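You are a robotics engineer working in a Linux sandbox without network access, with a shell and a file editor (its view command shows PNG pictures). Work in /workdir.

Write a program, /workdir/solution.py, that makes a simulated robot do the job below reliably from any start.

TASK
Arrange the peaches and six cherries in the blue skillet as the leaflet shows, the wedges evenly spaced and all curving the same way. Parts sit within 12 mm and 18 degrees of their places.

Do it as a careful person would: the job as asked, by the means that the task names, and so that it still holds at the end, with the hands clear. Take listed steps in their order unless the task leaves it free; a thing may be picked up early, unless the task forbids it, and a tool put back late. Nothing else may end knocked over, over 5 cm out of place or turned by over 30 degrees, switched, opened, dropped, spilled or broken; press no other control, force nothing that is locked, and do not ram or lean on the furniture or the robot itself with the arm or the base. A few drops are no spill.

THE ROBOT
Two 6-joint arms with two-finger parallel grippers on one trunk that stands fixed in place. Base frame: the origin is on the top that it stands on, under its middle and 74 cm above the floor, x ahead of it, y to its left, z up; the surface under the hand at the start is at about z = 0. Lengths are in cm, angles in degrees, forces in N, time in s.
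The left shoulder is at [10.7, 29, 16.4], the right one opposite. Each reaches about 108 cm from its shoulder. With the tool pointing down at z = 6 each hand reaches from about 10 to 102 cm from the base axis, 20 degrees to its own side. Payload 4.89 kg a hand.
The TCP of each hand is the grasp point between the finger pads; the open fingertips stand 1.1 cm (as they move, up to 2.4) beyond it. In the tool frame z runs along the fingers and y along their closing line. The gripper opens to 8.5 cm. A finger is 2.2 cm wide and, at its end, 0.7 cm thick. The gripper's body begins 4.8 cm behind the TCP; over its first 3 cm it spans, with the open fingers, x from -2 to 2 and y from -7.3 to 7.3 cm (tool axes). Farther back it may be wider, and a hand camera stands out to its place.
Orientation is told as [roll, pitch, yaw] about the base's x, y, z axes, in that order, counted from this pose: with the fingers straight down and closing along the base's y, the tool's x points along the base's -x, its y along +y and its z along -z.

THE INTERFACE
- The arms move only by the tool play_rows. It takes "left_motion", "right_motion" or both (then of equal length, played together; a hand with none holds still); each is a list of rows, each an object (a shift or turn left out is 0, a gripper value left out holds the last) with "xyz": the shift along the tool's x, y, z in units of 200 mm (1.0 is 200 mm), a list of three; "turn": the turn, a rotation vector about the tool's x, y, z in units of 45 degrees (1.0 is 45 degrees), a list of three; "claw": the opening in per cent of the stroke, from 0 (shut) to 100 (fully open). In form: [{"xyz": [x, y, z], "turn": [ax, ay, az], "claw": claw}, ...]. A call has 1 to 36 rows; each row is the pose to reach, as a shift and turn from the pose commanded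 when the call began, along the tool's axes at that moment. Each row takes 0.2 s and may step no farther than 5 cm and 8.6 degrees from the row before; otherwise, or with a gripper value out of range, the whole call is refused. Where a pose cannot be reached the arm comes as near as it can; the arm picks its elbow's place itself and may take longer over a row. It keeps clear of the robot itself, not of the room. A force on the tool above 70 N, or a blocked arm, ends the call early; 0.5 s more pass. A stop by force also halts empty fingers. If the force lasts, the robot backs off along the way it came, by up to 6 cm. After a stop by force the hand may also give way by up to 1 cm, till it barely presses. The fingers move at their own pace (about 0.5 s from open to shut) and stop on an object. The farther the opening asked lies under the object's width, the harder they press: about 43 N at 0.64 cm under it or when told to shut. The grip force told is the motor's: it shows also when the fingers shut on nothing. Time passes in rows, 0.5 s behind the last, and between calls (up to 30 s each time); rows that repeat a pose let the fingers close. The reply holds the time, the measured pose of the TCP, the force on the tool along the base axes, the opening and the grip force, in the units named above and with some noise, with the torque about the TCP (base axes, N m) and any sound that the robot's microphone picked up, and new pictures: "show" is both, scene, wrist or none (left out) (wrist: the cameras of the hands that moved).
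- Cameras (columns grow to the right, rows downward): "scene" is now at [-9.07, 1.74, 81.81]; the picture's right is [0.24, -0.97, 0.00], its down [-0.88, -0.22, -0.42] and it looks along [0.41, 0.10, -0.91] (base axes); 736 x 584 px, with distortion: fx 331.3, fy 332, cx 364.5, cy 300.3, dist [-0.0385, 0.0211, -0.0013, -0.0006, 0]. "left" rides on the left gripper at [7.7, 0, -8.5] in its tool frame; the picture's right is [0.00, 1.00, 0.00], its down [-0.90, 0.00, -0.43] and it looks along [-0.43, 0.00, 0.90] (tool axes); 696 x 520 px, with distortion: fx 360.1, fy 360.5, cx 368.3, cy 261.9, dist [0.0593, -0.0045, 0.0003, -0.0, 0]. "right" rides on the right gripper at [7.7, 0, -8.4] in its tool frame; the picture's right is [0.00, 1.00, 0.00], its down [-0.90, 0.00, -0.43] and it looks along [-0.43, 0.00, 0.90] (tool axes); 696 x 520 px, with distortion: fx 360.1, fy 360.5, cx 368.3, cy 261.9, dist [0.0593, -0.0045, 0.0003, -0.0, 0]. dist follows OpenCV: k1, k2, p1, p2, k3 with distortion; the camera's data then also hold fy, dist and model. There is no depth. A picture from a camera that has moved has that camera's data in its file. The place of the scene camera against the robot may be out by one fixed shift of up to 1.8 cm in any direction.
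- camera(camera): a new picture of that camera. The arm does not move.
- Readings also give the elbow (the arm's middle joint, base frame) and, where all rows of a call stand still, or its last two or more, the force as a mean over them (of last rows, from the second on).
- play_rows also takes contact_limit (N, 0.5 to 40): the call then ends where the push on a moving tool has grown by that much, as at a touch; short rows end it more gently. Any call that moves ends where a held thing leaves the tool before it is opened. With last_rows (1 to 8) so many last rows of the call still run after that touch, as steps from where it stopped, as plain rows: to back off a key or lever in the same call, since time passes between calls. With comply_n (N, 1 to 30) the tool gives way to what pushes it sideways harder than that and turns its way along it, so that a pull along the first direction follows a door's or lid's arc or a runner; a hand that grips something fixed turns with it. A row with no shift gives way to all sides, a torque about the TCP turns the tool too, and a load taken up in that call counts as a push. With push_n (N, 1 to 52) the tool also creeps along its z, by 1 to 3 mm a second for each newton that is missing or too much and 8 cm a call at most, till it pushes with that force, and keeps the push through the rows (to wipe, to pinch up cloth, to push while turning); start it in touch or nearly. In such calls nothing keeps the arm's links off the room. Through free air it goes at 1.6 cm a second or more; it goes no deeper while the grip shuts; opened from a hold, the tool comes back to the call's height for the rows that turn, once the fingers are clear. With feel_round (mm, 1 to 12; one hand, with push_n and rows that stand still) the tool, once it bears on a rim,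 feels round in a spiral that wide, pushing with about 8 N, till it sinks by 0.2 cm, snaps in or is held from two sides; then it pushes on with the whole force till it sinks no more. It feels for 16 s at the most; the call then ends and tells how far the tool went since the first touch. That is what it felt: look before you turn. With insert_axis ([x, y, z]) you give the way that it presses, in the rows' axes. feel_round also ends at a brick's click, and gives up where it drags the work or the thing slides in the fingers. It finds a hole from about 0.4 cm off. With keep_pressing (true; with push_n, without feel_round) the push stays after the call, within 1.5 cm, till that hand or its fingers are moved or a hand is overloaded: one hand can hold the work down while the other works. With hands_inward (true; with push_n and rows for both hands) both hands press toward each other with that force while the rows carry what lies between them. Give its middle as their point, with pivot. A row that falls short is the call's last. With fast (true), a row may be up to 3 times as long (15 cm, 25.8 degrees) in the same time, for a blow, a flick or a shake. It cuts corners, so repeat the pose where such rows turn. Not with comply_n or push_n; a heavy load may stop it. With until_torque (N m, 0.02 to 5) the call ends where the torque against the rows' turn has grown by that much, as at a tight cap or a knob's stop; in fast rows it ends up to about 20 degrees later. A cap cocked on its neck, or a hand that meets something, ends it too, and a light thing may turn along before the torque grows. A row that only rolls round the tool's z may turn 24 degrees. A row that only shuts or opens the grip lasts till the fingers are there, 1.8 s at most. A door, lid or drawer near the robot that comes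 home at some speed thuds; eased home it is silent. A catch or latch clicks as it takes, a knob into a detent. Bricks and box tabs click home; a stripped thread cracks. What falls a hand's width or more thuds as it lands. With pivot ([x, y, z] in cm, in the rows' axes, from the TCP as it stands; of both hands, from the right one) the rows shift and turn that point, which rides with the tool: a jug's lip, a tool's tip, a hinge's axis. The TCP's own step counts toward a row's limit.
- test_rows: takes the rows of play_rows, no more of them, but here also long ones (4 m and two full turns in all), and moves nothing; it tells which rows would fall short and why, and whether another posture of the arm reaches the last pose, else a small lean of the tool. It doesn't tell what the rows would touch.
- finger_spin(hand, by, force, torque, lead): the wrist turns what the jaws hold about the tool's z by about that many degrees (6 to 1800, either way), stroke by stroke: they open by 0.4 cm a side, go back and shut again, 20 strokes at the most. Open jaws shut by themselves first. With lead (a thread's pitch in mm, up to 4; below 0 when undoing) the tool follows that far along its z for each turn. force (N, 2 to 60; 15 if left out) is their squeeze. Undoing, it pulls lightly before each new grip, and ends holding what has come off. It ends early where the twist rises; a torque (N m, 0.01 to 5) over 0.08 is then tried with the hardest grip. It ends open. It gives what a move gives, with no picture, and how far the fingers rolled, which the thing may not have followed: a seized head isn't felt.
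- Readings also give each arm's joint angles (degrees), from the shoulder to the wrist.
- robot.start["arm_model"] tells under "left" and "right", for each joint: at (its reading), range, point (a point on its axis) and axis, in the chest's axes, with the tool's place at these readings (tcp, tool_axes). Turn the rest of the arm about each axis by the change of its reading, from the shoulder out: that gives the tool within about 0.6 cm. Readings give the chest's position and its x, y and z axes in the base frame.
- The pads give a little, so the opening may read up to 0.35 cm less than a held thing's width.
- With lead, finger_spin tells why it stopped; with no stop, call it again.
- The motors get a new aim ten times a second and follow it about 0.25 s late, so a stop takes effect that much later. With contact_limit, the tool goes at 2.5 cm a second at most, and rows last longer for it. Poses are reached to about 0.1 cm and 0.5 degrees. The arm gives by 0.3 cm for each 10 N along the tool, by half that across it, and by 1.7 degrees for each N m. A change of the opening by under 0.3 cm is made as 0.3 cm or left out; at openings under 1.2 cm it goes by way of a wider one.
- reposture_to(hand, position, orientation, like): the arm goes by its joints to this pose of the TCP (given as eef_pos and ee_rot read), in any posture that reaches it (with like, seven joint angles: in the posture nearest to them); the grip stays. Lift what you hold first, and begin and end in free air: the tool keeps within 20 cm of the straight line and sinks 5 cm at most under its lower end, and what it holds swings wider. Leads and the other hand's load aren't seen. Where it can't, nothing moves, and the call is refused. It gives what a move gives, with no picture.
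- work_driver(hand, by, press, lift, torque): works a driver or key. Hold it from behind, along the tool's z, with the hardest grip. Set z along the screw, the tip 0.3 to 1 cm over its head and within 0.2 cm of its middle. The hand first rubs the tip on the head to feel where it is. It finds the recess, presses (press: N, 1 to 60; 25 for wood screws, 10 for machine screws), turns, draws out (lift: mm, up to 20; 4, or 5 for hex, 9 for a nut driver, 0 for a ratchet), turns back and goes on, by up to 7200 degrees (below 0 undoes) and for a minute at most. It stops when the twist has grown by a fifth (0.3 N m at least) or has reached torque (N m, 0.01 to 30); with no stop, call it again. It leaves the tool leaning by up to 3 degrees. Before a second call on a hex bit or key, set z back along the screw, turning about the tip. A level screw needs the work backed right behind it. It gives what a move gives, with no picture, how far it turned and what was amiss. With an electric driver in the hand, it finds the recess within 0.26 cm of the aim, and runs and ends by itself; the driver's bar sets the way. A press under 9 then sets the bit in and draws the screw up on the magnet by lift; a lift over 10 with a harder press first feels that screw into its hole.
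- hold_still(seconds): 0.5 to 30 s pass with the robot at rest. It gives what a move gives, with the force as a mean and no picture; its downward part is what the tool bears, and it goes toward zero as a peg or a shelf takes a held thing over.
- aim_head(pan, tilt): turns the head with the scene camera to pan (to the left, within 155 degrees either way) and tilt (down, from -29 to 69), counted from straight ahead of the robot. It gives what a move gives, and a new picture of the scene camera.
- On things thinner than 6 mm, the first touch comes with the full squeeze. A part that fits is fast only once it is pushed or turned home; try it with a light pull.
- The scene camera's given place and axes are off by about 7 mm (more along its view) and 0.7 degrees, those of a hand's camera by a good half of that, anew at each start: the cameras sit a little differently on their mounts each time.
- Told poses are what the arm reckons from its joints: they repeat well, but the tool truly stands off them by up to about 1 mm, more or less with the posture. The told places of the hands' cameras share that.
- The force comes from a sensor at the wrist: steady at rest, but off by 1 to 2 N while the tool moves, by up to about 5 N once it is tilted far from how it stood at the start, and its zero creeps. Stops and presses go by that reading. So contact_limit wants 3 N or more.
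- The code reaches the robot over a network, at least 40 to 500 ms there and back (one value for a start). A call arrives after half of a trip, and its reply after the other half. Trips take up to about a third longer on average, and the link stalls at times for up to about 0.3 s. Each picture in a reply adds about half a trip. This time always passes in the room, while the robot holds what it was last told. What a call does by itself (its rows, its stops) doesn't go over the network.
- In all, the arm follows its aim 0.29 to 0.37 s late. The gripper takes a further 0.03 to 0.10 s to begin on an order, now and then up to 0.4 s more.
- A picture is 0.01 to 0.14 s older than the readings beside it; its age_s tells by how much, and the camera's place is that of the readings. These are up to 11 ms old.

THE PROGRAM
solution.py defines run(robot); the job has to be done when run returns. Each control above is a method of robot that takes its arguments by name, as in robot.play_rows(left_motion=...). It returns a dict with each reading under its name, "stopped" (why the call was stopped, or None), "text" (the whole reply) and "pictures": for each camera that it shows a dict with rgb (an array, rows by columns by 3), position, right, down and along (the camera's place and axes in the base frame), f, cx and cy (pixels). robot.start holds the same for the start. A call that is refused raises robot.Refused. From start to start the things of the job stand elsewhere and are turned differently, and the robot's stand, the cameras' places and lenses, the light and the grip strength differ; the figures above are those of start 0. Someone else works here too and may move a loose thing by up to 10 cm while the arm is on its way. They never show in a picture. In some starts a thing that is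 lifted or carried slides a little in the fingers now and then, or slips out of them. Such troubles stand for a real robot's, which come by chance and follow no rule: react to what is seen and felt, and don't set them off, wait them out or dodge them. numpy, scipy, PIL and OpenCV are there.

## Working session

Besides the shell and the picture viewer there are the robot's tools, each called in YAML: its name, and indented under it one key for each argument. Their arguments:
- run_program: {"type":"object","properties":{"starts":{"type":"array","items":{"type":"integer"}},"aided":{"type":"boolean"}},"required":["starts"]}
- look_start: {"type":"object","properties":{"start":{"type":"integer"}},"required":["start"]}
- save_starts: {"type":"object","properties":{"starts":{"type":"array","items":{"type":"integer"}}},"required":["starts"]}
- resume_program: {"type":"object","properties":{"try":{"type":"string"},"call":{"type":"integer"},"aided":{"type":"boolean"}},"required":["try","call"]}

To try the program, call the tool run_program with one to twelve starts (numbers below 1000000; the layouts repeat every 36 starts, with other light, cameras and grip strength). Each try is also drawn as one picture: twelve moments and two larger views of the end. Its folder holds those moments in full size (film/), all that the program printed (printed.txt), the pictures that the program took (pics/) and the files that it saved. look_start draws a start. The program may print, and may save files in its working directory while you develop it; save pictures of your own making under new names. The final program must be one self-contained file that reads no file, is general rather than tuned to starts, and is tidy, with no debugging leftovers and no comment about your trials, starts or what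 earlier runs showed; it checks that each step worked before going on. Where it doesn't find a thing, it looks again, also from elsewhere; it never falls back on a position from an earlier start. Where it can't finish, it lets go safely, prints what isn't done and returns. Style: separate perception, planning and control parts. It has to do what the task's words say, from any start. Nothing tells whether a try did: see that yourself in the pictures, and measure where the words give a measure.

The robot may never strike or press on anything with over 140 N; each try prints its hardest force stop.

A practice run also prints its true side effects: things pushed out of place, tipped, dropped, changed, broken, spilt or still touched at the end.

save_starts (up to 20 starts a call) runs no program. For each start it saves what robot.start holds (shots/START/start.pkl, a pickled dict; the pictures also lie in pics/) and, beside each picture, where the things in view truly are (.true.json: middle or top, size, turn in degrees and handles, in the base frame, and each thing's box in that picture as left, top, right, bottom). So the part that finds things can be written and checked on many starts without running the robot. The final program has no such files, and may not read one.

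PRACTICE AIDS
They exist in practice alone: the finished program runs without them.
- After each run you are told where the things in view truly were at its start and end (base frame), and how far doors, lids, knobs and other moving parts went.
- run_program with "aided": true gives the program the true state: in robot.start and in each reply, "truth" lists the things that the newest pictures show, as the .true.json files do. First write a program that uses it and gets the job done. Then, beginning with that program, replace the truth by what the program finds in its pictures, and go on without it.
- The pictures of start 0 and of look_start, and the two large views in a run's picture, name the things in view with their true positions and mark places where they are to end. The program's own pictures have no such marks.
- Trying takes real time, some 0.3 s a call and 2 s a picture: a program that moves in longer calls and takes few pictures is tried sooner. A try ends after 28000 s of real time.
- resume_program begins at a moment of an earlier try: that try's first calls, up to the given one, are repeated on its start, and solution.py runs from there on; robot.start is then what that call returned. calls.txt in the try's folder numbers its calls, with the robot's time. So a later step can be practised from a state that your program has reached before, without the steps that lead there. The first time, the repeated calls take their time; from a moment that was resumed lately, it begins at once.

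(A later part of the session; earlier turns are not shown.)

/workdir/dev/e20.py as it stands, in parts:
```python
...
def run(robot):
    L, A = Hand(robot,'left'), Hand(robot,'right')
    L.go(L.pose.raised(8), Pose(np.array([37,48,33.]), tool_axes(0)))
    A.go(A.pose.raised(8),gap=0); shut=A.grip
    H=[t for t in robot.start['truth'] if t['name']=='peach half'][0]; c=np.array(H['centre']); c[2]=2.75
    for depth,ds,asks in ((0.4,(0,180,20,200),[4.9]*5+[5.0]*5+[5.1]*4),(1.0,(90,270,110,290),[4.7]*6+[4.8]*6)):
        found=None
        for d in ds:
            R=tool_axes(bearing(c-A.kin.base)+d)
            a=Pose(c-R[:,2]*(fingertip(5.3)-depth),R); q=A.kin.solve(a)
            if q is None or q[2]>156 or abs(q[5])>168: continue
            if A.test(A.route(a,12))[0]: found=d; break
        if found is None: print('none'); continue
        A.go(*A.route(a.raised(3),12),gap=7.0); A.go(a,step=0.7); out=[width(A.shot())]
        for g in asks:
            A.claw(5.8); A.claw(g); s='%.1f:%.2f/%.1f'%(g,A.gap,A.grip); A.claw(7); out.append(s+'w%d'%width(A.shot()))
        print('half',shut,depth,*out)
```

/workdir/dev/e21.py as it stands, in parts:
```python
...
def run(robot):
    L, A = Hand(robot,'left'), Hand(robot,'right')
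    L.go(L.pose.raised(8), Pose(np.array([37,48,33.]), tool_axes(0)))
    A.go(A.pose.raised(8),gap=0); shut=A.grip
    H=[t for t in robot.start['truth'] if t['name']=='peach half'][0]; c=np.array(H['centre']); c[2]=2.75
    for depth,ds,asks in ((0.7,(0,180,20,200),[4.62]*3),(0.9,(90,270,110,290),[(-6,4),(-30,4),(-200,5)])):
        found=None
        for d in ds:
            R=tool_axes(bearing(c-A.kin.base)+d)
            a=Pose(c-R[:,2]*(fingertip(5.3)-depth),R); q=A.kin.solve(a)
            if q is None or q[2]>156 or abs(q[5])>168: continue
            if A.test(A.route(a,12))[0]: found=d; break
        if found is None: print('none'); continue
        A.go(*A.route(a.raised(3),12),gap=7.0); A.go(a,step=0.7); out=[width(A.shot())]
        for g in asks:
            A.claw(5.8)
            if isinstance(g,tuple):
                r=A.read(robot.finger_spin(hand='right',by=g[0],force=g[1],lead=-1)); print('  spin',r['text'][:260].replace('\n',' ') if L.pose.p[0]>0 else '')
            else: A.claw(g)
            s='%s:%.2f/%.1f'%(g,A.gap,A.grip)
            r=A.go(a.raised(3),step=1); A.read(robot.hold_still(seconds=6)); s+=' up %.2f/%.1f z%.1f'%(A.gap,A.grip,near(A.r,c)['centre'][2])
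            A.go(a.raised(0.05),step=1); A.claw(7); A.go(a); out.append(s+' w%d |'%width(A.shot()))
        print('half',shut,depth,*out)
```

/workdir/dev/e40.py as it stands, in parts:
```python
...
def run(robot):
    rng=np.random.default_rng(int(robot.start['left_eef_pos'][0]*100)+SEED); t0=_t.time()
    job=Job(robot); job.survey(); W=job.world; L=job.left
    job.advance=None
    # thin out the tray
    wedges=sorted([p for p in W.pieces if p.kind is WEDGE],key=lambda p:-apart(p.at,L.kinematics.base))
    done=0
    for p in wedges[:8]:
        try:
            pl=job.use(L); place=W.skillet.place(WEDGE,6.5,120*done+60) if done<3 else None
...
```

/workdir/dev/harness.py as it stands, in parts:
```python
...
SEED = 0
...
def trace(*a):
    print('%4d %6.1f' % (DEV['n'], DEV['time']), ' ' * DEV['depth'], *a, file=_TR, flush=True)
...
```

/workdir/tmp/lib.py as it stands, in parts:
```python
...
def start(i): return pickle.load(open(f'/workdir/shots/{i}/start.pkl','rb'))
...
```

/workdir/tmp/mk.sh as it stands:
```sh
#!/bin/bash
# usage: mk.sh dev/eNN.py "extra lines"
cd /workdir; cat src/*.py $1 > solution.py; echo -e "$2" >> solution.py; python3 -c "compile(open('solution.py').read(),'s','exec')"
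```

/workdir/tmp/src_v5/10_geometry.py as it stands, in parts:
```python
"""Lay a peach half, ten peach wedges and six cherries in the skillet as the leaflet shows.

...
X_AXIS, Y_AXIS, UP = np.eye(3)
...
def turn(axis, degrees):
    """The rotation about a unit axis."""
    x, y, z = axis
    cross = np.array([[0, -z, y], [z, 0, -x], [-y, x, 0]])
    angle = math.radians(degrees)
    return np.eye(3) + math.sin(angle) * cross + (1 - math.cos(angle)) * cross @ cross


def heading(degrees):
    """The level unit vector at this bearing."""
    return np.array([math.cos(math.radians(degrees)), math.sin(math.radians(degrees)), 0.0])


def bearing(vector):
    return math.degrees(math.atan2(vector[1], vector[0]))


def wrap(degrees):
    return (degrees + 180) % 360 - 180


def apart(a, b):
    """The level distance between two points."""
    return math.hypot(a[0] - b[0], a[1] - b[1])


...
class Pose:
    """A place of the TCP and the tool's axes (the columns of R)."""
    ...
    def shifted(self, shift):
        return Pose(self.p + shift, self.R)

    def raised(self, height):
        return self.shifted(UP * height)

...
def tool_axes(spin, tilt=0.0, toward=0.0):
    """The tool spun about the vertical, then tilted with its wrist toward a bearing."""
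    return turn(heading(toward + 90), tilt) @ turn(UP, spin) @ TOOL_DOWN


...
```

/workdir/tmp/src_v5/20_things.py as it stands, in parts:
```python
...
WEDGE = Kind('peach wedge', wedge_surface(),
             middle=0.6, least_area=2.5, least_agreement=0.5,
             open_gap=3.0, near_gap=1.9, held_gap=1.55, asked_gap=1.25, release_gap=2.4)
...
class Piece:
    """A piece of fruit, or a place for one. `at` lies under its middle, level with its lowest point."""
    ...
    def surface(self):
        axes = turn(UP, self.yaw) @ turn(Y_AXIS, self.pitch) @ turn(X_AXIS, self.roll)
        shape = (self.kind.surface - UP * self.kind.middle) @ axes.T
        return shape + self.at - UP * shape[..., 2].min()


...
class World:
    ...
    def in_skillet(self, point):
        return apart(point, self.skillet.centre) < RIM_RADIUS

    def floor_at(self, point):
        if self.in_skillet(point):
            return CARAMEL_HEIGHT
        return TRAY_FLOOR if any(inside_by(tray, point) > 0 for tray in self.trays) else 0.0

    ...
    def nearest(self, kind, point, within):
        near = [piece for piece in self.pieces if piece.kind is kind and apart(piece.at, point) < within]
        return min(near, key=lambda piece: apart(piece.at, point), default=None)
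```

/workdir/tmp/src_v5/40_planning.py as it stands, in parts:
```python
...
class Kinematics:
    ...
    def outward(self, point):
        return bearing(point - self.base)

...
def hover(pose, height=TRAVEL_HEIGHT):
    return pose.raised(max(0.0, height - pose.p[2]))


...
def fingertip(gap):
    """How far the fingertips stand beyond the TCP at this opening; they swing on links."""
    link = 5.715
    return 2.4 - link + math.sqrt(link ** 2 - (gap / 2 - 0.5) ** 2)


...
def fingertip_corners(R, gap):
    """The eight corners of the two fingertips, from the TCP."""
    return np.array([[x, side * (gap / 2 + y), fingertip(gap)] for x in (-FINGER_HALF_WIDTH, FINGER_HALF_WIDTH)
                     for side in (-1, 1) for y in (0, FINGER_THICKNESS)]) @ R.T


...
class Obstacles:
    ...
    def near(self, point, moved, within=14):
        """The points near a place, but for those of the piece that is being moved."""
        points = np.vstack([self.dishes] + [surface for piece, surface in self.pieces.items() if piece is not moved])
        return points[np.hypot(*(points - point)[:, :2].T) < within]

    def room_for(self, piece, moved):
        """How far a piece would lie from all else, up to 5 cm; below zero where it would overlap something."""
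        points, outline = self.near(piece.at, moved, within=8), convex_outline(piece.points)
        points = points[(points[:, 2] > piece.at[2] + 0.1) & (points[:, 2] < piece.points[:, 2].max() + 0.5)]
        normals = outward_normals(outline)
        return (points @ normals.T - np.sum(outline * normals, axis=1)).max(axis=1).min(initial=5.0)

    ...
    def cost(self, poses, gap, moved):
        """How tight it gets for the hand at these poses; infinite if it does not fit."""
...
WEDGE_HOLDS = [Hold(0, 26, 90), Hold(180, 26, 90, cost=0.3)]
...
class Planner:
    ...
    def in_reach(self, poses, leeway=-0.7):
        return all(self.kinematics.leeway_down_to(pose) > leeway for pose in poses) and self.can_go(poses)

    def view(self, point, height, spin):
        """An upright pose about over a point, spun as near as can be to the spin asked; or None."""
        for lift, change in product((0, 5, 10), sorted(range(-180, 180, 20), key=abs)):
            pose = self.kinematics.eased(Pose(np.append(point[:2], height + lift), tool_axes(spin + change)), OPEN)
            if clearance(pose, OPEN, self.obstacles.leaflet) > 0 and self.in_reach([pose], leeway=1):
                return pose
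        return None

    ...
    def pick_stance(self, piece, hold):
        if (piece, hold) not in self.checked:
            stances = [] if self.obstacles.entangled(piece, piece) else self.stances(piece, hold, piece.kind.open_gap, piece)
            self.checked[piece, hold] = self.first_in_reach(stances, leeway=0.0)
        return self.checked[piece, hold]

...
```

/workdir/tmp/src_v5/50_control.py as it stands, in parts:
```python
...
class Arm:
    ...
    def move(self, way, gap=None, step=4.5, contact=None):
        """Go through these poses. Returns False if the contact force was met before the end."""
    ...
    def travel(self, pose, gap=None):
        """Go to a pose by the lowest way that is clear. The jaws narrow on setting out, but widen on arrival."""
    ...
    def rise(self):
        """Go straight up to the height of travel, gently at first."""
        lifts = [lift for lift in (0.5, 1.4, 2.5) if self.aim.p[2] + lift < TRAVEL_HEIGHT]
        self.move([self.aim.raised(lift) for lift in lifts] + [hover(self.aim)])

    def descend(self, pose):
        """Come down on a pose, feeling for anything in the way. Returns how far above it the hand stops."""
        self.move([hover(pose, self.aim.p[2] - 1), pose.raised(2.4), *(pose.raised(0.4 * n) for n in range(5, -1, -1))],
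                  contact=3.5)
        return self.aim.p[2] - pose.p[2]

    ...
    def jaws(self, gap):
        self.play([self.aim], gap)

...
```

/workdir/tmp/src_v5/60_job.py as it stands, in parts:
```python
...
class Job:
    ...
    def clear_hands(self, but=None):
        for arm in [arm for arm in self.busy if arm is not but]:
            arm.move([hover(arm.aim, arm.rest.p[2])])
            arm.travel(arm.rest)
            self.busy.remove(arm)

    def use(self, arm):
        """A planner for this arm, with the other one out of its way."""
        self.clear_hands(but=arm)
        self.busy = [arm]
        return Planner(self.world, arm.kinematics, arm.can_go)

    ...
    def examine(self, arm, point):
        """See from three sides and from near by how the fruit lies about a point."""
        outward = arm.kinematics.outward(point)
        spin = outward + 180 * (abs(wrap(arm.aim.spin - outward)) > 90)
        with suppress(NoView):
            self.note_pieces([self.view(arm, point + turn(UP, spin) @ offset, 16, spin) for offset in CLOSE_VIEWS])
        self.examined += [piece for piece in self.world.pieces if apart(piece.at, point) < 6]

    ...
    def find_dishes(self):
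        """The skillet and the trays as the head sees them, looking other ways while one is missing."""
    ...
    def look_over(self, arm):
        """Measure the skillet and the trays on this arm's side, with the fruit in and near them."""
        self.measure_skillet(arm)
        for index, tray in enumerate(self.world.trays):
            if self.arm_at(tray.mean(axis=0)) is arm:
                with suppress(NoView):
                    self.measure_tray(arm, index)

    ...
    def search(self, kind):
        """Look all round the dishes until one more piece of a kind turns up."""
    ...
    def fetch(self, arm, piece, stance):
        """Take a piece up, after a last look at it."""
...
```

```bash
cd /workdir && cat > dev/e41.py <<'EOF'

import json, time as _t
np.set_printoptions(precision=2, suppress=True)
def horns(p): return np.array([p.surface[0].mean(axis=0), p.surface[-1].mean(axis=0)])
def end_pose(p, R, gap, depth, floor):
    h=horns(p); m=h.mean(axis=0); m[2]=h[:,2].min()
    pose=Pose(m-R[:,2]*(fingertip(gap)-depth),R)
    low=(pose.p+fingertip_corners(R,gap))[:,2].min()
    return pose.raised(max(0,floor+0.12-low))
def run(robot):
    rng=np.random.default_rng(int(robot.start['left_eef_pos'][0]*100)+SEED); t0=_t.time()
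    job=Job(robot); job.world=job.find_dishes(); L=job.left; job.look_over(L); W=job.world; C=W.skillet.centre
    def truth(point):
        L.travel(job.use(L).view(point,22,L.aim.spin))
        return [t for t in robot.camera(camera='left')['truth'] if t['name']=='peach wedge']
    def brief(t): return '%s/%.0f t%.0f'%(np.array(t['centre']),t['yaw'],t['tilt'])
    def close(p,R,depth,floor,thr,log,lift=0):
        for g in (6.6,6.3,6.0,5.7,5.4,5.1,4.8):
            L.move([end_pose(p,R,g,depth,floor).raised(lift)],g); log.append('%.1f:%.2f/%.1f'%(g,L.gap,L.grip))
            if L.grip>thr: return g
        return None
    def stance(p,tilts,depth,floor):
        pl=job.use(L); opts=[]
        for spin,tilt in product((90,-90),tilts):
            R=tool_axes(p.yaw+spin,abs(tilt),p.yaw+90*np.sign(tilt)); pose=end_pose(p,R,7.2,depth,floor)
            c=pl.obstacles.cost([pose],7.2,p)
            if c<3 and pl.in_reach([pose],0): opts.append((c+abs(wrap(p.yaw+spin-pl.kinematics.outward(p.at)))/300,spin,tilt,R))
        return min(opts,key=lambda o:o[0]) if opts else None
    def odd_trial(p,t):
        log=['ODD',brief(t),'fit %s/%.0f r%.0f p%.0f'%(p.at,wrap(p.yaw),p.roll,p.pitch)]; floor=W.floor_at(p.at); depth=rng.choice([0.7,1.1]); thr=rng.choice([1.5,4])
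        try:
            st=stance(p,(0,),depth,floor)
            if not st: log.append('nostance'); return
            _,spin,tilt,R=st; pose=end_pose(p,R,7.2,depth,floor); L.travel(hover(pose),7.2)
            log.append('depth %.1f early %.2f'%(depth,L.descend(pose)))
            g=close(p,R,depth,floor,thr,log)
            if g is None: L.jaws(7.2); L.rise(); return
            z=L.aim.p[2]; L.move([L.aim.raised(d) for d in (0.5,1.4,2.5,5)]); log.append('up %.2f/%.1f'%(L.gap,L.grip))
            if L.grip<0.8: L.jaws(7.2); L.rise(); return
            mode=rng.choice(['back','arc','tilt'],p=[.6,.25,.15]); log.append(mode)
            # a roomy spot in the skillet
            pl=job.use(L); spots=[C+r*heading(a)+UP*0.9 for r in (0,3,6) for a in range(0,360,30)]
            spot=max(spots,key=lambda s:min(apart(q,s) for q in pl.obstacles.near(s,p,20))+rng.random())
            shift=(spot-p.at)*[1,1,0]+UP*(0.9-p.at[2])
            held=Pose(L.aim.p*[1,1,0]+UP*z+shift,R); axis=horns(p).mean(axis=0)+shift
            if mode=='back':
                L.move([hover(L.aim),hover(held)]); log.append('carried %.2f/%.1f'%(L.gap,L.grip)); log.append('early %.2f'%L.descend(held.raised(0.1)))
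            else:
                out=pl.kinematics.outward(spot); side=min((p.yaw+90,p.yaw-90),key=lambda b:abs(wrap(b-out-180))); ax=heading(side+90); d=heading(side)
                def about(deg,sh): T=turn(ax,deg); return Pose(axis+sh+T@(held.p-axis),T@R)
                deg=35 if mode=='arc' else 62
                end=about(deg,UP*(0.0 if mode=='arc' else -0.35))
                if not pl.in_reach([end],0): log.append('noreach'); end=held.raised(0.1); mode='back'
                L.travel(hover(end)); log.append('carried %.2f/%.1f'%(L.gap,L.grip)); log.append('early %.2f'%L.descend(end))
                if mode=='arc':
                    here=L.aim; arc=[here.shifted(2.3*((math.sin(a)-math.sin(.17))*d+(math.cos(a)-math.cos(.17))*UP)-UP*0.05) for a in np.radians([25,40,50])]
                    log.append('arc %s %.2f/%.1f'%(L.move(arc,step=0.4,contact=4),L.gap,L.grip))
            L.move([L.aim.raised(0.1)],7.2); L.rise(); p.goal=spot
        except Trouble as e: log.append('TROUBLE '+str(e)[:60]); L.jaws(7.2); L.rise()
        finally:
            g=getattr(p,'goal',p.at); T=truth(g); t=min(T,key=lambda t:apart(t['centre'],g)); log.append('=> d%.1f %s'%(apart(t['centre'],g),brief(t))); print(*log,flush=True)
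    def flat_trial(p):
        log=['FLAT']; floor=W.floor_at(p.at); st=stance(p,(0,),2,floor)
        if not st: return
        pl=job.use(L); _,spin,tilt,R=st
        for _ in range(40):
            goal=replace(p,at=p.at+3*heading(p.yaw+rng.choice([-90,-90,90,0])),yaw=p.yaw+rng.choice([0,40,-40]))
            e=end_pose(goal,turn(UP,goal.yaw-p.yaw)@R,6,2,floor)
            if pl.obstacles.room_for(goal,p)>0.5 and pl.obstacles.cost([e],7.2,p)<3 and pl.in_reach([e],0): break
        else: return
        try:
            pose=end_pose(p,R,7.2,2,floor); L.travel(hover(pose),7.2); L.descend(pose.raised(0.3)); L.move([pose.raised(-0.8)],step=0.1,contact=3)
            touch=L.aim.p[2]-pose.p[2]; h=rng.choice([0.05,0.1,0.17]); log.append('touch %.2f h %.2f'%(touch,h))
            for g in (6.6,6.3,6.0,5.7):
                L.move([end_pose(p,R,g,2,floor).raised(touch+h)],g); log.append('%.1f:%.2f/%.1f'%(g,L.gap,L.grip))
                if L.grip>1.2: break
            e=end_pose(goal,turn(UP,goal.yaw-p.yaw)@R,g,2,floor).raised(touch+h)
            log.append('dir %.0f turn %.0f drag %s %.2f/%.1f'%(wrap(bearing(goal.at-p.at)-p.yaw),goal.yaw-p.yaw,L.move([e],step=0.4,contact=5),L.gap,L.grip))
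            L.move([L.aim.raised(0.1)],7.2); L.rise()
        except Trouble as e: log.append('TROUBLE '+str(e)[:60]); L.jaws(7.2); L.rise()
        T=truth(goal.at); t=min(T,key=lambda t:apart(t['centre'],goal.at)); log.append('=> off %.1f %.0f t%.0f'%(apart(t['centre'],goal.at),wrap(t['yaw']-goal.yaw),t['tilt'])); print(*log,flush=True)
        W.pieces.remove(p); W.pieces.append(Piece(WEDGE,np.append(t['centre'][:2],floor),t['yaw']+180*(t['tilt']>90)))
    def drop_one():
        pl=job.use(L); ws=[p for p in W.pieces if p.kind is WEDGE and p.lies_flat]; rng.shuffle(ws)
        ws.sort(key=lambda p:W.in_skillet(p.at)==(sum(W.in_skillet(q.at) for q in ws)<3))
        for p in ws:
            st=pl.pick_stance(p,WEDGE_HOLDS[0]) or pl.pick_stance(p,WEDGE_HOLDS[1])
            if st: break
        else: return
        try:
            job.fetch(L,p,st); out=pl.kinematics.outward(C); s=st.hold.spin
            for y in (out+90,out+60,out+120,out,out+180,out-90):
                pose=Pose(C+UP*rng.uniform(12,17)+rng.uniform(-2,2,3),tool_axes(y+s,rng.uniform(50,75),y+90))
                if pl.in_reach([pose],0): break
            else: pose=Pose(C+UP*18,L.aim.R)
            L.travel(pose); L.load=None; L.jaws(3)
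        except Trouble as e: print('drop',str(e)[:50]); L.load=None; L.jaws(3); L.rise()
    flats=0
    while _t.time()-t0<LIMIT:
        T=[t for t in truth(C) if W.in_skillet(t['centre'])]
        odd=[t for t in T if not (23<t['tilt']<27 or 153<t['tilt']<157) and sum(apart(t['centre'],s)<0.3 for s in job.mishaps)<2]
        W.pieces=[p for p in W.pieces if not W.in_skillet(p.at)]+[Piece(WEDGE,np.append(t['centre'][:2],0.9),t['yaw']+180*(t['tilt']>90)) for t in T if t not in odd]
        if odd:
            t=odd[0]; job.mishaps.append(np.array(t['centre'])); keep=job.mishaps; job.mishaps=[]; job.examine(L,np.array(t['centre'])*[1,1,0]); job.mishaps=keep
            p=W.nearest(WEDGE,t['centre'],2.5)
            if p: odd_trial(p,t)
            else: print('unseen',brief(t))
        else:
            ins=[p for p in W.pieces if W.in_skillet(p.at)]
            if ins and flats<8 and rng.random()<0.5: flat_trial(ins[rng.integers(len(ins))]); flats+=1
            else: drop_one()
    job.clear_hands()
EOF
tmp/mk.sh dev/e41.py "SEED=1; LIMIT=1300"
```

```text
(no output)
```

run_program:
  starts: [0,13,15]
  aided: true

```text
start 0: the program ran to its end; ended at 937 s after 835 calls; force stops 0; side effects: none; picture: runs/052_start0/film.png
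truly, at the start (base frame, cm): peach wedge middle [35.4, 42.4, 1.1], turned -12.0 degrees; peach wedge middle [34.2, 37.0, 1.1], turned -8.0 degrees; peach wedge middle [33.1, 31.6, 1.1], turned -18.0 degrees; peach wedge middle [31.9, 26.2, 1.1], turned -9.0 degrees; peach wedge middle [30.7, 20.9, 1.1], turned -11.0 degrees; peach wedge middle [44.4, 40.4, 1.1], turned -18.0 degrees; peach wedge middle [43.2, 35.0, 1.1], turned -7.0 degrees; peach wedge middle [42.1, 29.6, 1.1], turned -15.0 degrees; peach wedge middle [40.9, 24.3, 1.1], turned -15.0 degrees; peach wedge middle [39.7, 18.9, 1.1], turned -7.0 degrees; peach half middle [14.7, -14.0, 1.7], turned -54.0 degrees; candied cherry middle [16.3, -20.4, 1.3], turned -54.0 degrees; candied cherry middle [18.9, -24.0, 1.3], turned -4.0 degrees; candied cherry middle [21.4, -27.6, 1.3], turned 46.0 degrees; candied cherry middle [20.2, -17.6, 1.3], turned 96.0 degrees; candied cherry middle [22.8, -21.2, 1.3], turned 146.0 degrees
truly, at the end (base frame, cm): peach wedge middle [36.0, -7.0, 1.5], turned 104.0 degrees; peach wedge middle [41.6, -9.4, 1.5], turned 44.0 degrees; peach wedge middle [39.8, -7.9, 1.5], turned 44.0 degrees; peach wedge middle [34.3, -2.0, 1.4], turned 47.0 degrees; peach wedge middle [40.2, -12.6, 2.1], turned 38.0 degrees; peach wedge middle [43.5, -5.0, 2.1], turned 56.0 degrees; peach wedge middle [39.7, -2.4, 1.5], turned 101.0 degrees; peach wedge middle [37.8, -4.1, 1.5], turned -55.0 degrees; peach wedge middle [38.0, -6.6, 3.0], turned -148.0 degrees; peach wedge middle [43.6, -10.0, 3.9], turned -56.0 degrees; peach half middle [14.7, -14.0, 1.7], turned -54.0 degrees; candied cherry middle [16.3, -20.4, 1.3], turned -54.0 degrees; candied cherry middle [18.9, -24.0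, 1.3], turned -4.0 degrees; candied cherry middle [21.4, -27.6, 1.3], turned 46.0 degrees; candied cherry middle [20.2, -17.6, 1.3], turned 96.0 degrees; candied cherry middle [22.8, -21.2, 1.3], turned 146.0 degrees
early 0.00 6.6:6.63/0.1 6.3:6.34/0.1 6.0:6.04/0.0 5.7:5.68/2.6 5.4:5.54/6.0 up 5.54/6.5 back carried 5.48/2.9 early 0.00 => d0.6 [32.3  1.7  2.1]/154 t89
ODD [32.3  1.7  2.1]/154 t89 fit [32.3   1.67  0.9 ]/-25 r-120 p-18 depth 1.1 early 0.00 6.6:6.60/0.1 6.3:6.34/0.1 6.0:6.01/0.0 5.7:5.71/0.5 5.4:5.41/4.8 up 5.41/5.6 back carried 5.41/5.2 early 0.00 => d0.3 [35.2  3.   2.1]/154 t89
ODD [35.2  3.   2.1]/154 t89 fit [35.22  2.97  0.9 ]/-25 r-120 p-21 depth 0.7 early 0.00 6.6:6.63/0.1 6.3:6.34/0.1 6.0:6.04/0.1 5.7:5.78/0.6 5.4:5.45/5.0 up 5.41/5.1 back carried 5.41/4.8 early 0.00 => d0.2 [32.1  2.1  2.1]/154 t89
ODD [32.1  2.1  2.1]/154 t89 fit [32.12  1.98  0.9 ]/-26 r-120 p-18 depth 1.1 early 0.00 6.6:6.63/0.1 6.3:6.34/0.1 6.0:6.04/0.0 5.7:5.64/1.4 5.4:5.45/3.6 up 5.45/3.4 tilt carried 5.45/4.4 early 2.09 => d0.8 [35.   3.7  1.5]/-174 t24
ODD [39.1 -7.1  2.1]/-13 t89 fit [39.55 -7.52  0.9 ]/-18 r-115 p0 nostance => d0.6 [39.1 -7.1  2.1]/-13 t89
ODD [39.1 -7.1  2.1]/-13 t89 fit [39.39 -7.48  0.9 ]/-18 r-95 p0 depth 0.7 early 0.00 6.6:6.63/0.3 6.3:6.34/0.1 6.0:6.04/0.1 5.7:5.71/0.1 5.4:5.45/0.0 5.1:5.15/0.0 4.8:4.85/0.1 => d0.8 [39.5 -6.7  2.1]/23 t89
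ODD [39.5 -6.7  2.1]/23 t89 fit [39.55 -6.78  0.9 ]/23 r-110 p15 nostance => d0.1 [39.5 -6.7  2.1]/23 t89
ODD [39.5 -6.7  2.1]/23 t89 fit [39.58 -6.87  0.9 ]/25 r-110 p12 nostance => d0.2 [39.5 -6.7  2.1]/23 t89
ODD [41.8 -4.7  2.4]/82 t48 fit [40.78 -6.44  0.9 ]/-131 r0 p0 nostance => d1.9 [39.4 -7.7  1.5]/43 t24
ODD [41.8 -4.7  2.4]/82 t48 fit [40.72 -6.46  0.9 ]/-133 r0 p0 nostance => d1.8 [39.4 -7.7  1.5]/43 t24
FLAT touch -0.01 h 0.17 6.6:6.63/0.0 6.3:6.34/0.1 6.0:6.04/0.1 5.7:5.71/0.1 dir 90 turn -40 drag True 5.78/0.8 => off 0.7 -8 t24
drop the peach wedge slipped out of the jaws
ODD [43.4 -5.1  2.1]/55 t60 fit [43.47 -5.16  0.9 ]/57 r-80 p15 nostance => d0.1 [43.4 -5.1  2.1]/55 t60
ODD [43.4 -5.1  2.1]/55 t60 fit [43.51 -5.14  0.9 ]/55 r-85 p15 nostance => d0.1 [43.4 -5.1  2.1]/55 t60
ODD [37.7 -4.5  2. ]/-54 t172 fit [37.56 -4.7   0.9 ]/118 r0 p0 nostance => d0.2 [37.7 -4.5  2. ]/-54 t172
ODD [37.7 -4.5  2. ]/-54 t172 fit [37.55 -4.67  0.9 ]/119 r0 p0 nostance => d0.2 [37.7 -4.5  2. ]/-54 t172
unseen [43.6 -9.9  3.8]/-54 t87
unseen [43.6 -9.9  3.8]/-54 t87
drop a finger met something at the peach wedge
drop a finger met something at the peach wedge
drop a finger met something at the peach wedge
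ODD [38.  -6.6  3. ]/-148 t142 fit [37.7  -6.69  0.9 ]/-81 r0 p0 nostance => d0.3 [38.  -6.6  3. ]/-148 t142

start 13: the program ran to its end; ended at 868 s after 944 calls; force stops 0; side effects: none; picture: runs/052_start13/film.png
truly, at the start (base frame, cm): peach wedge middle [34.7, 39.4, 1.1], turned 2.0 degrees; peach wedge middle [34.9, 33.9, 1.1], turned 7.0 degrees; peach wedge middle [35.2, 28.4, 1.1], turned -4.0 degrees; peach wedge middle [35.4, 22.9, 1.1], turned 6.0 degrees; peach wedge middle [35.7, 17.4, 1.1], turned 4.0 degrees; peach wedge middle [43.9, 39.8, 1.1], turned -3.0 degrees; peach wedge middle [44.1, 34.3, 1.1], turned 8.0 degrees; peach wedge middle [44.4, 28.8, 1.1], turned 0.0 degrees; peach wedge middle [44.6, 23.3, 1.1], turned 0.0 degrees; peach wedge middle [44.8, 17.8, 1.1], turned 8.0 degrees; peach half middle [24.8, -20.9, 1.7], turned -93.0 degrees; candied cherry middle [22.0, -26.9, 1.3], turned -93.0 degrees; candied cherry middle [21.8, -31.3, 1.3], turned -43.0 degrees; candied cherry middle [21.6, -35.7, 1.3], turned 7.0 degrees; candied cherry middle [26.8, -27.2, 1.3], turned 57.0 degrees; candied cherry middle [26.6, -31.6, 1.3], turned 107.0 degrees
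truly, at the end (base frame, cm): peach wedge middle [35.4, -13.3, 1.5], turned 3.0 degrees; peach wedge middle [37.9, 2.5, 2.1], turned 37.0 degrees; peach wedge middle [38.0, -10.8, 2.1], turned -149.0 degrees; peach wedge middle [41.9, -10.7, 1.5], turned 43.0 degrees; peach wedge middle [42.2, -6.3, 2.1], turned -83.0 degrees; peach wedge middle [30.7, -10.8, 1.5], turned 75.0 degrees; peach wedge middle [36.0, -3.4, 1.5], turned 13.0 degrees; peach wedge middle [38.6, -7.9, 1.5], turned 7.0 degrees; peach wedge middle [35.3, -6.6, 1.5], turned -166.0 degrees; peach wedge middle [37.8, -0.4, 1.5], turned -138.0 degrees; peach half middle [24.8, -20.9, 1.7], turned -93.0 degrees; candied cherry middle [22.0, -26.9, 1.3], turned -93.0 degrees; candied cherry middle [21.8, -31.3, 1.3], turned -43.0 degrees; candied cherry middle [21.6, -35.7, 1.3], turned 7.0 degrees; candied cherry middle [26.8, -27.2, 1.3], turned 57.0 degrees; candied cherry middle [26.6, -31.6, 1.3], turned 107.0 degrees
epth 1.1 early 0.00 6.6:6.64/0.1 6.3:6.31/0.1 6.0:6.03/0.2 5.7:5.80/0.1 5.4:5.60/3.9 5.1:5.40/7.9 up 5.40/7.8 back carried 5.40/7.7 early 0.00 => d0.3 [38.1  2.3  2.1]/29 t90
ODD [38.1  2.3  2.1]/29 t90 fit [37.91  2.16  0.9 ]/29 r-115 p-15 depth 0.7 early 0.00 6.6:6.59/0.0 6.3:6.31/0.0 6.0:6.01/0.0 5.7:5.80/0.8 5.4:5.60/4.5 up 5.60/4.6 back carried 5.60/4.7 early 0.00 => d0.2 [37.9  2.3  2.1]/29 t90
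ODD [37.9  2.3  2.1]/29 t90 fit [37.83  2.24  0.9 ]/28 r-115 p-15 depth 1.1 early 0.00 6.6:6.64/0.0 6.3:6.31/0.0 6.0:6.03/0.1 5.7:5.80/1.0 5.4:5.60/4.1 up 5.60/4.5 back carried 5.60/5.3 early 0.00 => d0.1 [37.9  2.2  2.1]/29 t90
ODD [38.  -9.5  2.1]/5 t90 fit [37.88 -9.62  0.9 ]/-173 r-110 p15 nostance => d0.2 [38.  -9.5  2.1]/5 t90
unseen [38.  -9.5  2.1]/5 t90
ODD [38.1 -7.7  2.2]/26 t108 fit [38.24 -8.4   0.9 ]/-155 r0 p0 depth 0.7 early 0.00 6.6:6.59/0.0 6.3:6.31/0.1 6.0:6.08/1.1 5.7:5.88/4.3 up 5.88/4.7 back carried 5.88/5.0 early 0.74 => d0.4 [28.7 -3.5  1.5]/14 t155
ODD [ 37.8 -10.1   2.1]/-84 t90 fit [37.88 -7.95  0.9 ]/-94 r0 p0 nostance => d1.8 [39.3 -9.1  2.2]/110 t121
unseen [ 37.8 -10.1   2.1]/-84 t90
unseen [39.3 -9.1  2.2]/110 t121
ODD [39.3 -9.1  2.2]/110 t121 fit [39.14 -8.97  1.27]/115 r-160 p-9 depth 0.7 early 0.00 6.6:6.64/0.4 6.3:6.36/0.6 6.0:6.03/0.7 5.7:5.73/12.4 up 5.80/1.3 tilt noreach carried 5.80/1.0 early 0.80 => d0.2 [34.9 -8.9  2.1]/98 t90
ODD [ 37.5 -10.    2.1]/-94 t90 fit [ 37.46 -10.25   0.9 ]/-93 r-115 p-24 nostance => d0.2 [ 37.5 -10.    2.1]/-94 t90
ODD [ 37.5 -10.    2.1]/-94 t90 fit [ 37.3  -10.07   1.15]/-98 r-105 p-27 nostance => d0.2 [ 37.5 -10.    2.1]/-94 t90
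ODD [34.9 -8.9  2.1]/98 t90 fit [34.74 -9.12  0.9 ]/99 r250 p30 nostance => d0.3 [34.9 -8.9  2.1]/98 t90
ODD [34.9 -8.9  2.1]/98 t90 fit [34.88 -9.14  0.9 ]/102 r260 p24 nostance => d0.2 [34.9 -8.9  2.1]/98 t90
drop the peach wedge does not lie as it should
unseen [ 34.6 -10.5   2.1]/52 t90
unseen [ 34.6 -10.5   2.1]/52 t90
drop the peach wedge slipped out of the jaws
drop a finger met something at the peach wedge
ODD [ 38.  -10.8   2.1]/-149 t120 fit [ 36.79 -11.46   0.9 ]/55 r0 p0 nostance => d1.4 [ 38.  -10.8   2.1]/-149 t120
ODD [ 38.  -10.8   2.1]/-149 t120 fit [ 38.11 -10.72   0.9 ]/27 r-85 p0 nostance => d0.1 [ 38.  -10.8   2.1]/-149 t120
ODD [42.2 -6.3  2.1]/-83 t90 fit [42.06 -6.45  1.02]/-86 r-105 p-24 nostance => d0.2 [42.2 -6.3  2.1]/-83 t90
ODD [42.2 -6.3  2.1]/-83 t90 fit [42.08 -6.46  1.02]/-83 r-110 p-24 nostance => d0.2 [42.2 -6.3  2.1]/-83 t90

start 15: the program ran to its end; ended at 918 s after 939 calls; force stops 0; side effects: none; picture: runs/052_start15/film.png
truly, at the start (base frame, cm): peach wedge middle [35.1, 52.9, 1.1], turned -2.0 degrees; peach wedge middle [34.9, 47.4, 1.1], turned 2.0 degrees; peach wedge middle [34.7, 42.0, 1.1], turned -8.0 degrees; peach wedge middle [34.5, 36.5, 1.1], turned 1.0 degrees; peach wedge middle [34.3, 31.0, 1.1], turned -1.0 degrees; peach wedge middle [44.3, 52.6, 1.1], turned -8.0 degrees; peach wedge middle [44.1, 47.1, 1.1], turned 3.0 degrees; peach wedge middle [43.9, 41.6, 1.1], turned -5.0 degrees; peach wedge middle [43.7, 36.1, 1.1], turned -5.0 degrees; peach wedge middle [43.5, 30.6, 1.1], turned 3.0 degrees; peach half middle [18.3, -15.2, 1.7], turned -65.0 degrees; candied cherry middle [18.8, -21.8, 1.3], turned -65.0 degrees; candied cherry middle [20.7, -25.8, 1.3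], turned -15.0 degrees; candied cherry middle [22.5, -29.8, 1.3], turned 35.0 degrees; candied cherry middle [23.1, -19.8, 1.3], turned 85.0 degrees; candied cherry middle [25.0, -23.8, 1.3], turned 135.0 degrees
truly, at the end (base frame, cm): peach wedge middle [39.6, -0.5, 1.5], turned 43.0 degrees; peach wedge middle [39.5, 2.7, 1.5], turned -149.0 degrees; peach wedge middle [37.2, 5.6, 2.1], turned 59.0 degrees; peach wedge middle [42.6, -0.3, 1.5], turned 47.0 degrees; peach wedge middle [37.9, -3.5, 1.5], turned 5.0 degrees; peach wedge middle [28.6, 3.9, 1.5], turned -111.0 degrees; peach wedge middle [43.8, 6.7, 1.5], turned -55.0 degrees; peach wedge middle [32.4, -0.9, 1.5], turned 0.0 degrees; peach wedge middle [33.5, 2.3, 1.5], turned 172.0 degrees; peach wedge middle [36.0, -1.2, 2.1], turned -97.0 degrees; peach half middle [18.3, -15.2, 1.7], turned -65.0 degrees; candied cherry middle [18.8, -21.8, 1.3], turned -65.0 degrees; candied cherry middle [20.7, -25.8, 1.3], turned -15.0 degrees; candied cherry middle [22.5, -29.8, 1.3], turned 35.0 degrees; candied cherry middle [23.1, -19.8, 1.3], turned 85.0 degrees; candied cherry middle [25.0, -23.8, 1.3], turned 135.0 degrees
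-0.06 h 0.17 6.6:6.56/0.0 6.3:6.27/0.0 6.0:6.00/0.6 5.7:5.76/4.0 dir 90 turn 40 drag False 5.68/1.4 => off 2.6 139 t155
FLAT touch -0.04 h 0.17 6.6:6.64/0.0 6.3:6.37/0.0 6.0:6.08/0.1 5.7:5.73/4.9 dir 0 turn 40 drag False 5.57/1.1 => off 3.0 140 t155
FLAT touch -0.07 h 0.05 6.6:6.64/0.1 6.3:6.37/0.1 6.0:5.95/2.6 dir -90 turn 40 drag True 5.95/2.5 => off 0.0 -180 t155
FLAT touch -0.05 h 0.05 6.6:6.59/0.1 6.3:6.32/0.0 6.0:6.08/1.3 dir 90 turn 0 drag True 6.08/1.2 => off 0.1 -180 t155
FLAT touch -0.02 h 0.17 6.6:6.59/0.1 6.3:6.27/0.1 6.0:6.00/0.1 5.7:5.73/3.8 dir 0 turn -40 drag False 5.73/2.6 => off 3.0 -140 t155
ODD [38.3  3.8  2.1]/41 t113 fit [39.11  3.11  0.9 ]/-137 r0 p0 nostance => d0.1 [39.1  3.   1.5]/-140 t25
ODD [38.3  3.8  2.1]/41 t113 fit [39.03  3.09  0.9 ]/-139 r0 p0 nostance => d0.1 [39.1  3.   1.5]/-140 t25
ODD [39.4  0.3  1.5]/20 t152 fit [40.62  2.43  1.15]/-79 r85 p24 nostance => d1.4 [39.2  2.7  1.5]/-144 t25
unseen [39.4  0.3  1.5]/20 t152
ODD [35.2  1.5  2.2]/-161 t136 fit [34.89  1.43  0.9 ]/24 r-85 p0 nostance => d0.3 [35.2  1.5  2.2]/-161 t136
ODD [35.2  1.5  2.2]/-161 t136 fit [35.84  1.6   0.9 ]/-153 r0 p0 nostance => d0.7 [35.2  1.5  2.2]/-161 t136
ODD [38.9  4.1  2.1]/34 t115 fit [39.7  3.   0.9]/-129 r0 p0 nostance => d0.6 [39.2  2.7  1.5]/-144 t25
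ODD [38.9  4.1  2.1]/34 t115 fit [39.75  3.01  0.9 ]/-128 r0 p0 nostance => d0.6 [39.2  2.7  1.5]/-144 t25
ODD [35.9 -0.7  2.2]/-84 t52 fit [36.15 -0.8   0.9 ]/95 r185 p6 nostance => d0.3 [35.9 -0.7  2.2]/-84 t52
ODD [35.9 -0.7  2.2]/-84 t52 fit [36.31 -0.87  0.9 ]/-85 r-50 p-6 nostance => d0.4 [35.9 -0.7  2.2]/-84 t52
drop a finger met something at the peach wedge
ODD [35.9 -1.4  2.2]/-92 t52 fit [36.05 -1.26  0.9 ]/-89 r-55 p-18 nostance => d0.2 [35.9 -1.4  2.2]/-92 t52
ODD [35.9 -1.4  2.2]/-92 t52 fit [36.05 -1.34  0.9 ]/-91 r-55 p-18 nostance => d0.2 [35.9 -1.4  2.2]/-92 t52
ODD [37.8  4.8  2.1]/17 t90 fit [37.58  4.52  0.9 ]/19 r-115 p0 nostance => d0.4 [37.8  4.8  2.1]/17 t90
ODD [37.8  4.8  2.1]/17 t90 fit [37.6   4.56  0.9 ]/18 r-115 p0 depth 0.7 early 0.24 6.6:6.64/0.2 6.3:6.32/0.0 6.0:6.05/0.1 5.7:5.76/1.0 5.4:5.36/0.0 5.1:5.04/0.2 4.8:4.77/0.1 => d0.4 [37.9  4.8  2.1]/17 t90
drop a finger met something at the peach wedge
drop a finger met something at the peach wedge
ODD [37.3  5.5  2.1]/28 t120 fit [37.36  5.51  0.9 ]/-151 r-90 p15 depth 1.1 early 0.62 6.6:6.64/0.9 6.3:6.37/0.2 6.0:6.08/0.1 5.7:5.73/0.1 5.4:5.41/0.0 5.1:5.12/0.0 4.8:4.83/0.1 => d0.2 [37.2  5.6  2.1]/59 t90
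```

```bash
cd /workdir && cat runs/052_*/printed.txt | grep -v -E "nostance|unseen|^drop" | sed -E 's/ (6\.6|6\.3):[0-9.]+\/0\.[0-2]//g; s/fit \[[^]]*\]//; s/ODD \[[^]]*\]//; s/early 0.00//g' | cut -c1-190
```

```text
/155 t59 /155 r-85 p0 depth 1.1  6.0:6.04/0.0 5.7:5.68/2.6 5.4:5.54/6.0 up 5.54/6.5 back carried 5.48/2.9  => d0.6 [32.3  1.7  2.1]/154 t89
/154 t89 /-25 r-120 p-18 depth 1.1  6.0:6.01/0.0 5.7:5.71/0.5 5.4:5.41/4.8 up 5.41/5.6 back carried 5.41/5.2  => d0.3 [35.2  3.   2.1]/154 t89
/154 t89 /-25 r-120 p-21 depth 0.7  6.0:6.04/0.1 5.7:5.78/0.6 5.4:5.45/5.0 up 5.41/5.1 back carried 5.41/4.8  => d0.2 [32.1  2.1  2.1]/154 t89
/154 t89 /-26 r-120 p-18 depth 1.1  6.0:6.04/0.0 5.7:5.64/1.4 5.4:5.45/3.6 up 5.45/3.4 tilt carried 5.45/4.4 early 2.09 => d0.8 [35.   3.7  1.5]/-174 t24
/-13 t89 /-18 r-95 p0 depth 0.7  6.6:6.63/0.3 6.0:6.04/0.1 5.7:5.71/0.1 5.4:5.45/0.0 5.1:5.15/0.0 4.8:4.85/0.1 => d0.8 [39.5 -6.7  2.1]/23 t89
FLAT touch -0.01 h 0.17 6.0:6.04/0.1 5.7:5.71/0.1 dir 90 turn -40 drag True 5.78/0.8 => off 0.7 -8 t24
FLAT touch -0.04 h 0.17 6.0:6.01/1.0 5.7:5.84/2.6 dir 90 turn -40 drag True 5.73/0.1 => off 1.3 34 t25
FLAT touch -0.05 h 0.17 6.0:6.03/0.0 5.7:5.84/1.3 dir 0 turn 0 drag True 5.84/0.0 => off 0.4 -162 t90
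/29 t90 /28 r245 p-15 depth 1.1  6.0:6.03/0.2 5.7:5.80/0.1 5.4:5.60/3.9 5.1:5.40/7.9 up 5.40/7.8 back carried 5.40/7.7  => d0.3 [38.1  2.3  2.1]/29 t90
/29 t90 /29 r-115 p-15 depth 0.7  6.0:6.01/0.0 5.7:5.80/0.8 5.4:5.60/4.5 up 5.60/4.6 back carried 5.60/4.7  => d0.2 [37.9  2.3  2.1]/29 t90
/29 t90 /28 r-115 p-15 depth 1.1  6.0:6.03/0.1 5.7:5.80/1.0 5.4:5.60/4.1 up 5.60/4.5 back carried 5.60/5.3  => d0.1 [37.9  2.2  2.1]/29 t90
/26 t108 /-155 r0 p0 depth 0.7  6.0:6.08/1.1 5.7:5.88/4.3 up 5.88/4.7 back carried 5.88/5.0 early 0.74 => d0.4 [28.7 -3.5  1.5]/14 t155
/110 t121 /115 r-160 p-9 depth 0.7  6.6:6.64/0.4 6.3:6.36/0.6 6.0:6.03/0.7 5.7:5.73/12.4 up 5.80/1.3 tilt noreach carried 5.80/1.0 early 0.80 => d0.2 [34.9 -8.9  2.1]/98 t90
FLAT touch -0.01 h 0.05 6.0:6.05/0.8 5.7:5.79/3.4 dir -90 turn 0 drag False 5.63/0.0 => off 3.0 177 t155
FLAT touch -0.05 h 0.10 6.0:6.05/0.8 5.7:5.79/3.9 dir 90 turn 40 drag False 5.68/0.5 => off 2.2 132 t155
FLAT touch -0.06 h 0.17 6.0:6.00/0.6 5.7:5.76/4.0 dir 90 turn 40 drag False 5.68/1.4 => off 2.6 139 t155
FLAT touch -0.04 h 0.17 6.0:6.08/0.1 5.7:5.73/4.9 dir 0 turn 40 drag False 5.57/1.1 => off 3.0 140 t155
FLAT touch -0.07 h 0.05 6.0:5.95/2.6 dir -90 turn 40 drag True 5.95/2.5 => off 0.0 -180 t155
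FLAT touch -0.05 h 0.05 6.0:6.08/1.3 dir 90 turn 0 drag True 6.08/1.2 => off 0.1 -180 t155
FLAT touch -0.02 h 0.17 6.0:6.00/0.1 5.7:5.73/3.8 dir 0 turn -40 drag False 5.73/2.6 => off 3.0 -140 t155
/17 t90 /18 r-115 p0 depth 0.7 early 0.24 6.0:6.05/0.1 5.7:5.76/1.0 5.4:5.36/0.0 5.1:5.04/0.2 4.8:4.77/0.1 => d0.4 [37.9  4.8  2.1]/17 t90
/28 t120 /-151 r-90 p15 depth 1.1 early 0.62 6.6:6.64/0.9 6.0:6.08/0.1 5.7:5.73/0.1 5.4:5.41/0.0 5.1:5.12/0.0 4.8:4.83/0.1 => d0.2 [37.2  5.6  2.1]/59 t90
```

```bash
cd /workdir && head -c 1200 runs/015_start0/printed.txt; echo; ls runs/052_start0/pics | head -5; ls runs/052_start0; tail -5 runs/051_start0/calls.txt; awk '{for(i=1;i<=NF;i++) if($i=="grip" && $(i+1)>14) print}' runs/051_start0/trace.txt | head; grep -h -B1 -A1 "force" runs/051_start0/trace.txt | grep -v "as much as" | awk '{print}' | grep -i "70\|above" | head -5
```

```text
RES shut 34.8 n 43 dent 5 not lifted 5

000_left.json
000_left.png
000_right.json
000_right.png
000_scene.json
calls.txt
film
film.png
pics
printed.txt
solution.py
1034 1217.8 s play_rows
1035 1222.3 s play_rows
1036 1223.3 s play_rows
1037 1223.6 s test_rows
1038 1224.6 s play_rows
 261  307.2      . l 4 [42.44  4.08 11.18] gap 0.00 grip 33.1 F [ 0.5 -1.   0.7]  
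 263  311.0       . l 8 [42.51  3.91  5.35] gap 0.00 grip 32.5 F [ 0.1 -0.4  0.2]  
 264  312.1       . l 1 [42.51  3.94  5.12] gap 0.00 grip 33.3 F [ 0.5 -0.4  0.5]  
 265  314.9       . l 32 [41.79  3.08  5.2 ] gap 0.00 grip 32.5 F [-0.3 -0.4  0.8] stopped in row 10 (left hand): the force on the tool changed by as much as was asked; the  
 266  315.9       . l 1 [42.09  3.28  5.1 ] gap 0.00 grip 33.0 F [-0.3 -0.2  0.6]  
 267  317.6       . l 4 [42.08  3.28 10.97] gap 0.00 grip 32.8 F [ 0.  -0.6 -0.2]  
 270  319.7       . l 4 [44.88 -5.29 15.92] gap 0.00 grip 33.3 F [ 0.8  0.1 -0.5]  
 285  333.4      . l 5 [42.77  4.26 11.  ] gap 0.00 grip 34.8 F [-0.2 -1.1  1. ]  
 287  337.2       . l 8 [42.74  4.14  5.18] gap 0.00 grip 34.5 F [ 0.7 -0.5  0.6]  
 288  338.2       . l 1 [42.73  4.14  4.95] gap 0.00 grip 34.7 F [ 0.1 -0.6  0.9]  
 708  816.2        . r 8 [41.56  2.99  4.33] gap 3.04 grip 0.2 F [-0.2 -0.9 -0.2]  
```

```bash
cd /workdir && cat > tmp/f1.py <<'EOF'
import re,glob,sys
import numpy as np
for d in sorted(glob.glob('/workdir/runs/0[345]*/trace.txt')):
    G=[];F=[]
    for l in open(d):
        m=re.search(r'^ *(\d+).*gap ([\d.]+) grip ([\d.]+) F \[(.*?)\]',l)
        if m:
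            G.append((float(m[3]),int(m[1]),float(m[2]))); F.append((round(np.linalg.norm(np.array(m[4].split(),float)),1),int(m[1])))
    if G: print(d.split('/')[-2],sorted(G)[-1],sorted(F)[-2:])
EOF
python3 tmp/f1.py
```

```text
030_start13 (8.8, 72, 5.08) [(np.float64(2.4), 70), (np.float64(2.8), 104)]
031_start0 (34.3, 87, 0.0) [(np.float64(1.2), 22), (np.float64(1.4), 14)]
031_start13 (23.1, 89, 0.0) [(np.float64(2.2), 58), (np.float64(2.4), 14)]
032_start13 (11.4, 242, 1.68) [(np.float64(3.1), 674), (np.float64(3.2), 452)]
032_start15 (10.7, 229, 1.57) [(np.float64(2.2), 236), (np.float64(4.0), 52)]
032_start26 (9.6, 140, 1.56) [(np.float64(3.2), 174), (np.float64(3.2), 332)]
033_start1 (11.3, 224, 1.57) [(np.float64(3.4), 271), (np.float64(3.7), 67)]
033_start2 (10.4, 66, 5.16) [(np.float64(2.8), 286), (np.float64(3.6), 66)]
033_start5 (0.2, 1, 8.5) [(np.float64(1.2), 41), (np.float64(1.3), 34)]
041_start19 (33.0, 436, 0.0) [(np.float64(11.8), 853), (np.float64(38.0), 284)]
041_start2 (19.3, 458, 0.0) [(np.float64(15.1), 746), (np.float64(17.3), 696)]
041_start21 (20.9, 790, 0.0) [(np.float64(5.6), 1053), (np.float64(8.2), 1051)]
041_start33 (36.1, 713, 0.0) [(np.float64(7.5), 1546), (np.float64(10.1), 1300)]
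041_start34 (32.0, 1518, 0.0) [(np.float64(7.7), 1868), (np.float64(10.5), 1869)]
041_start35 (30.5, 261, 0.0) [(np.float64(42.8), 1587), (np.float64(51.4), 1592)]
047_start19 (11.7, 164, 1.59) [(np.float64(8.5), 163), (np.float64(9.1), 162)]
047_start21 (21.2, 553, 0.0) [(np.float64(2.7), 702), (np.float64(4.0), 337)]
047_start33 (36.4, 597, 0.0) [(np.float64(5.1), 882), (np.float64(7.6), 855)]
051_start0 (35.1, 342, 0.0) [(np.float64(4.3), 642), (np.float64(6.0), 338)]
051_start19 (33.0, 934, 0.0) [(np.float64(3.9), 2650), (np.float64(4.0), 224)]
051_start6 (33.0, 748, 0.0) [(np.float64(3.4), 578), (np.float64(3.6), 1070)]
```

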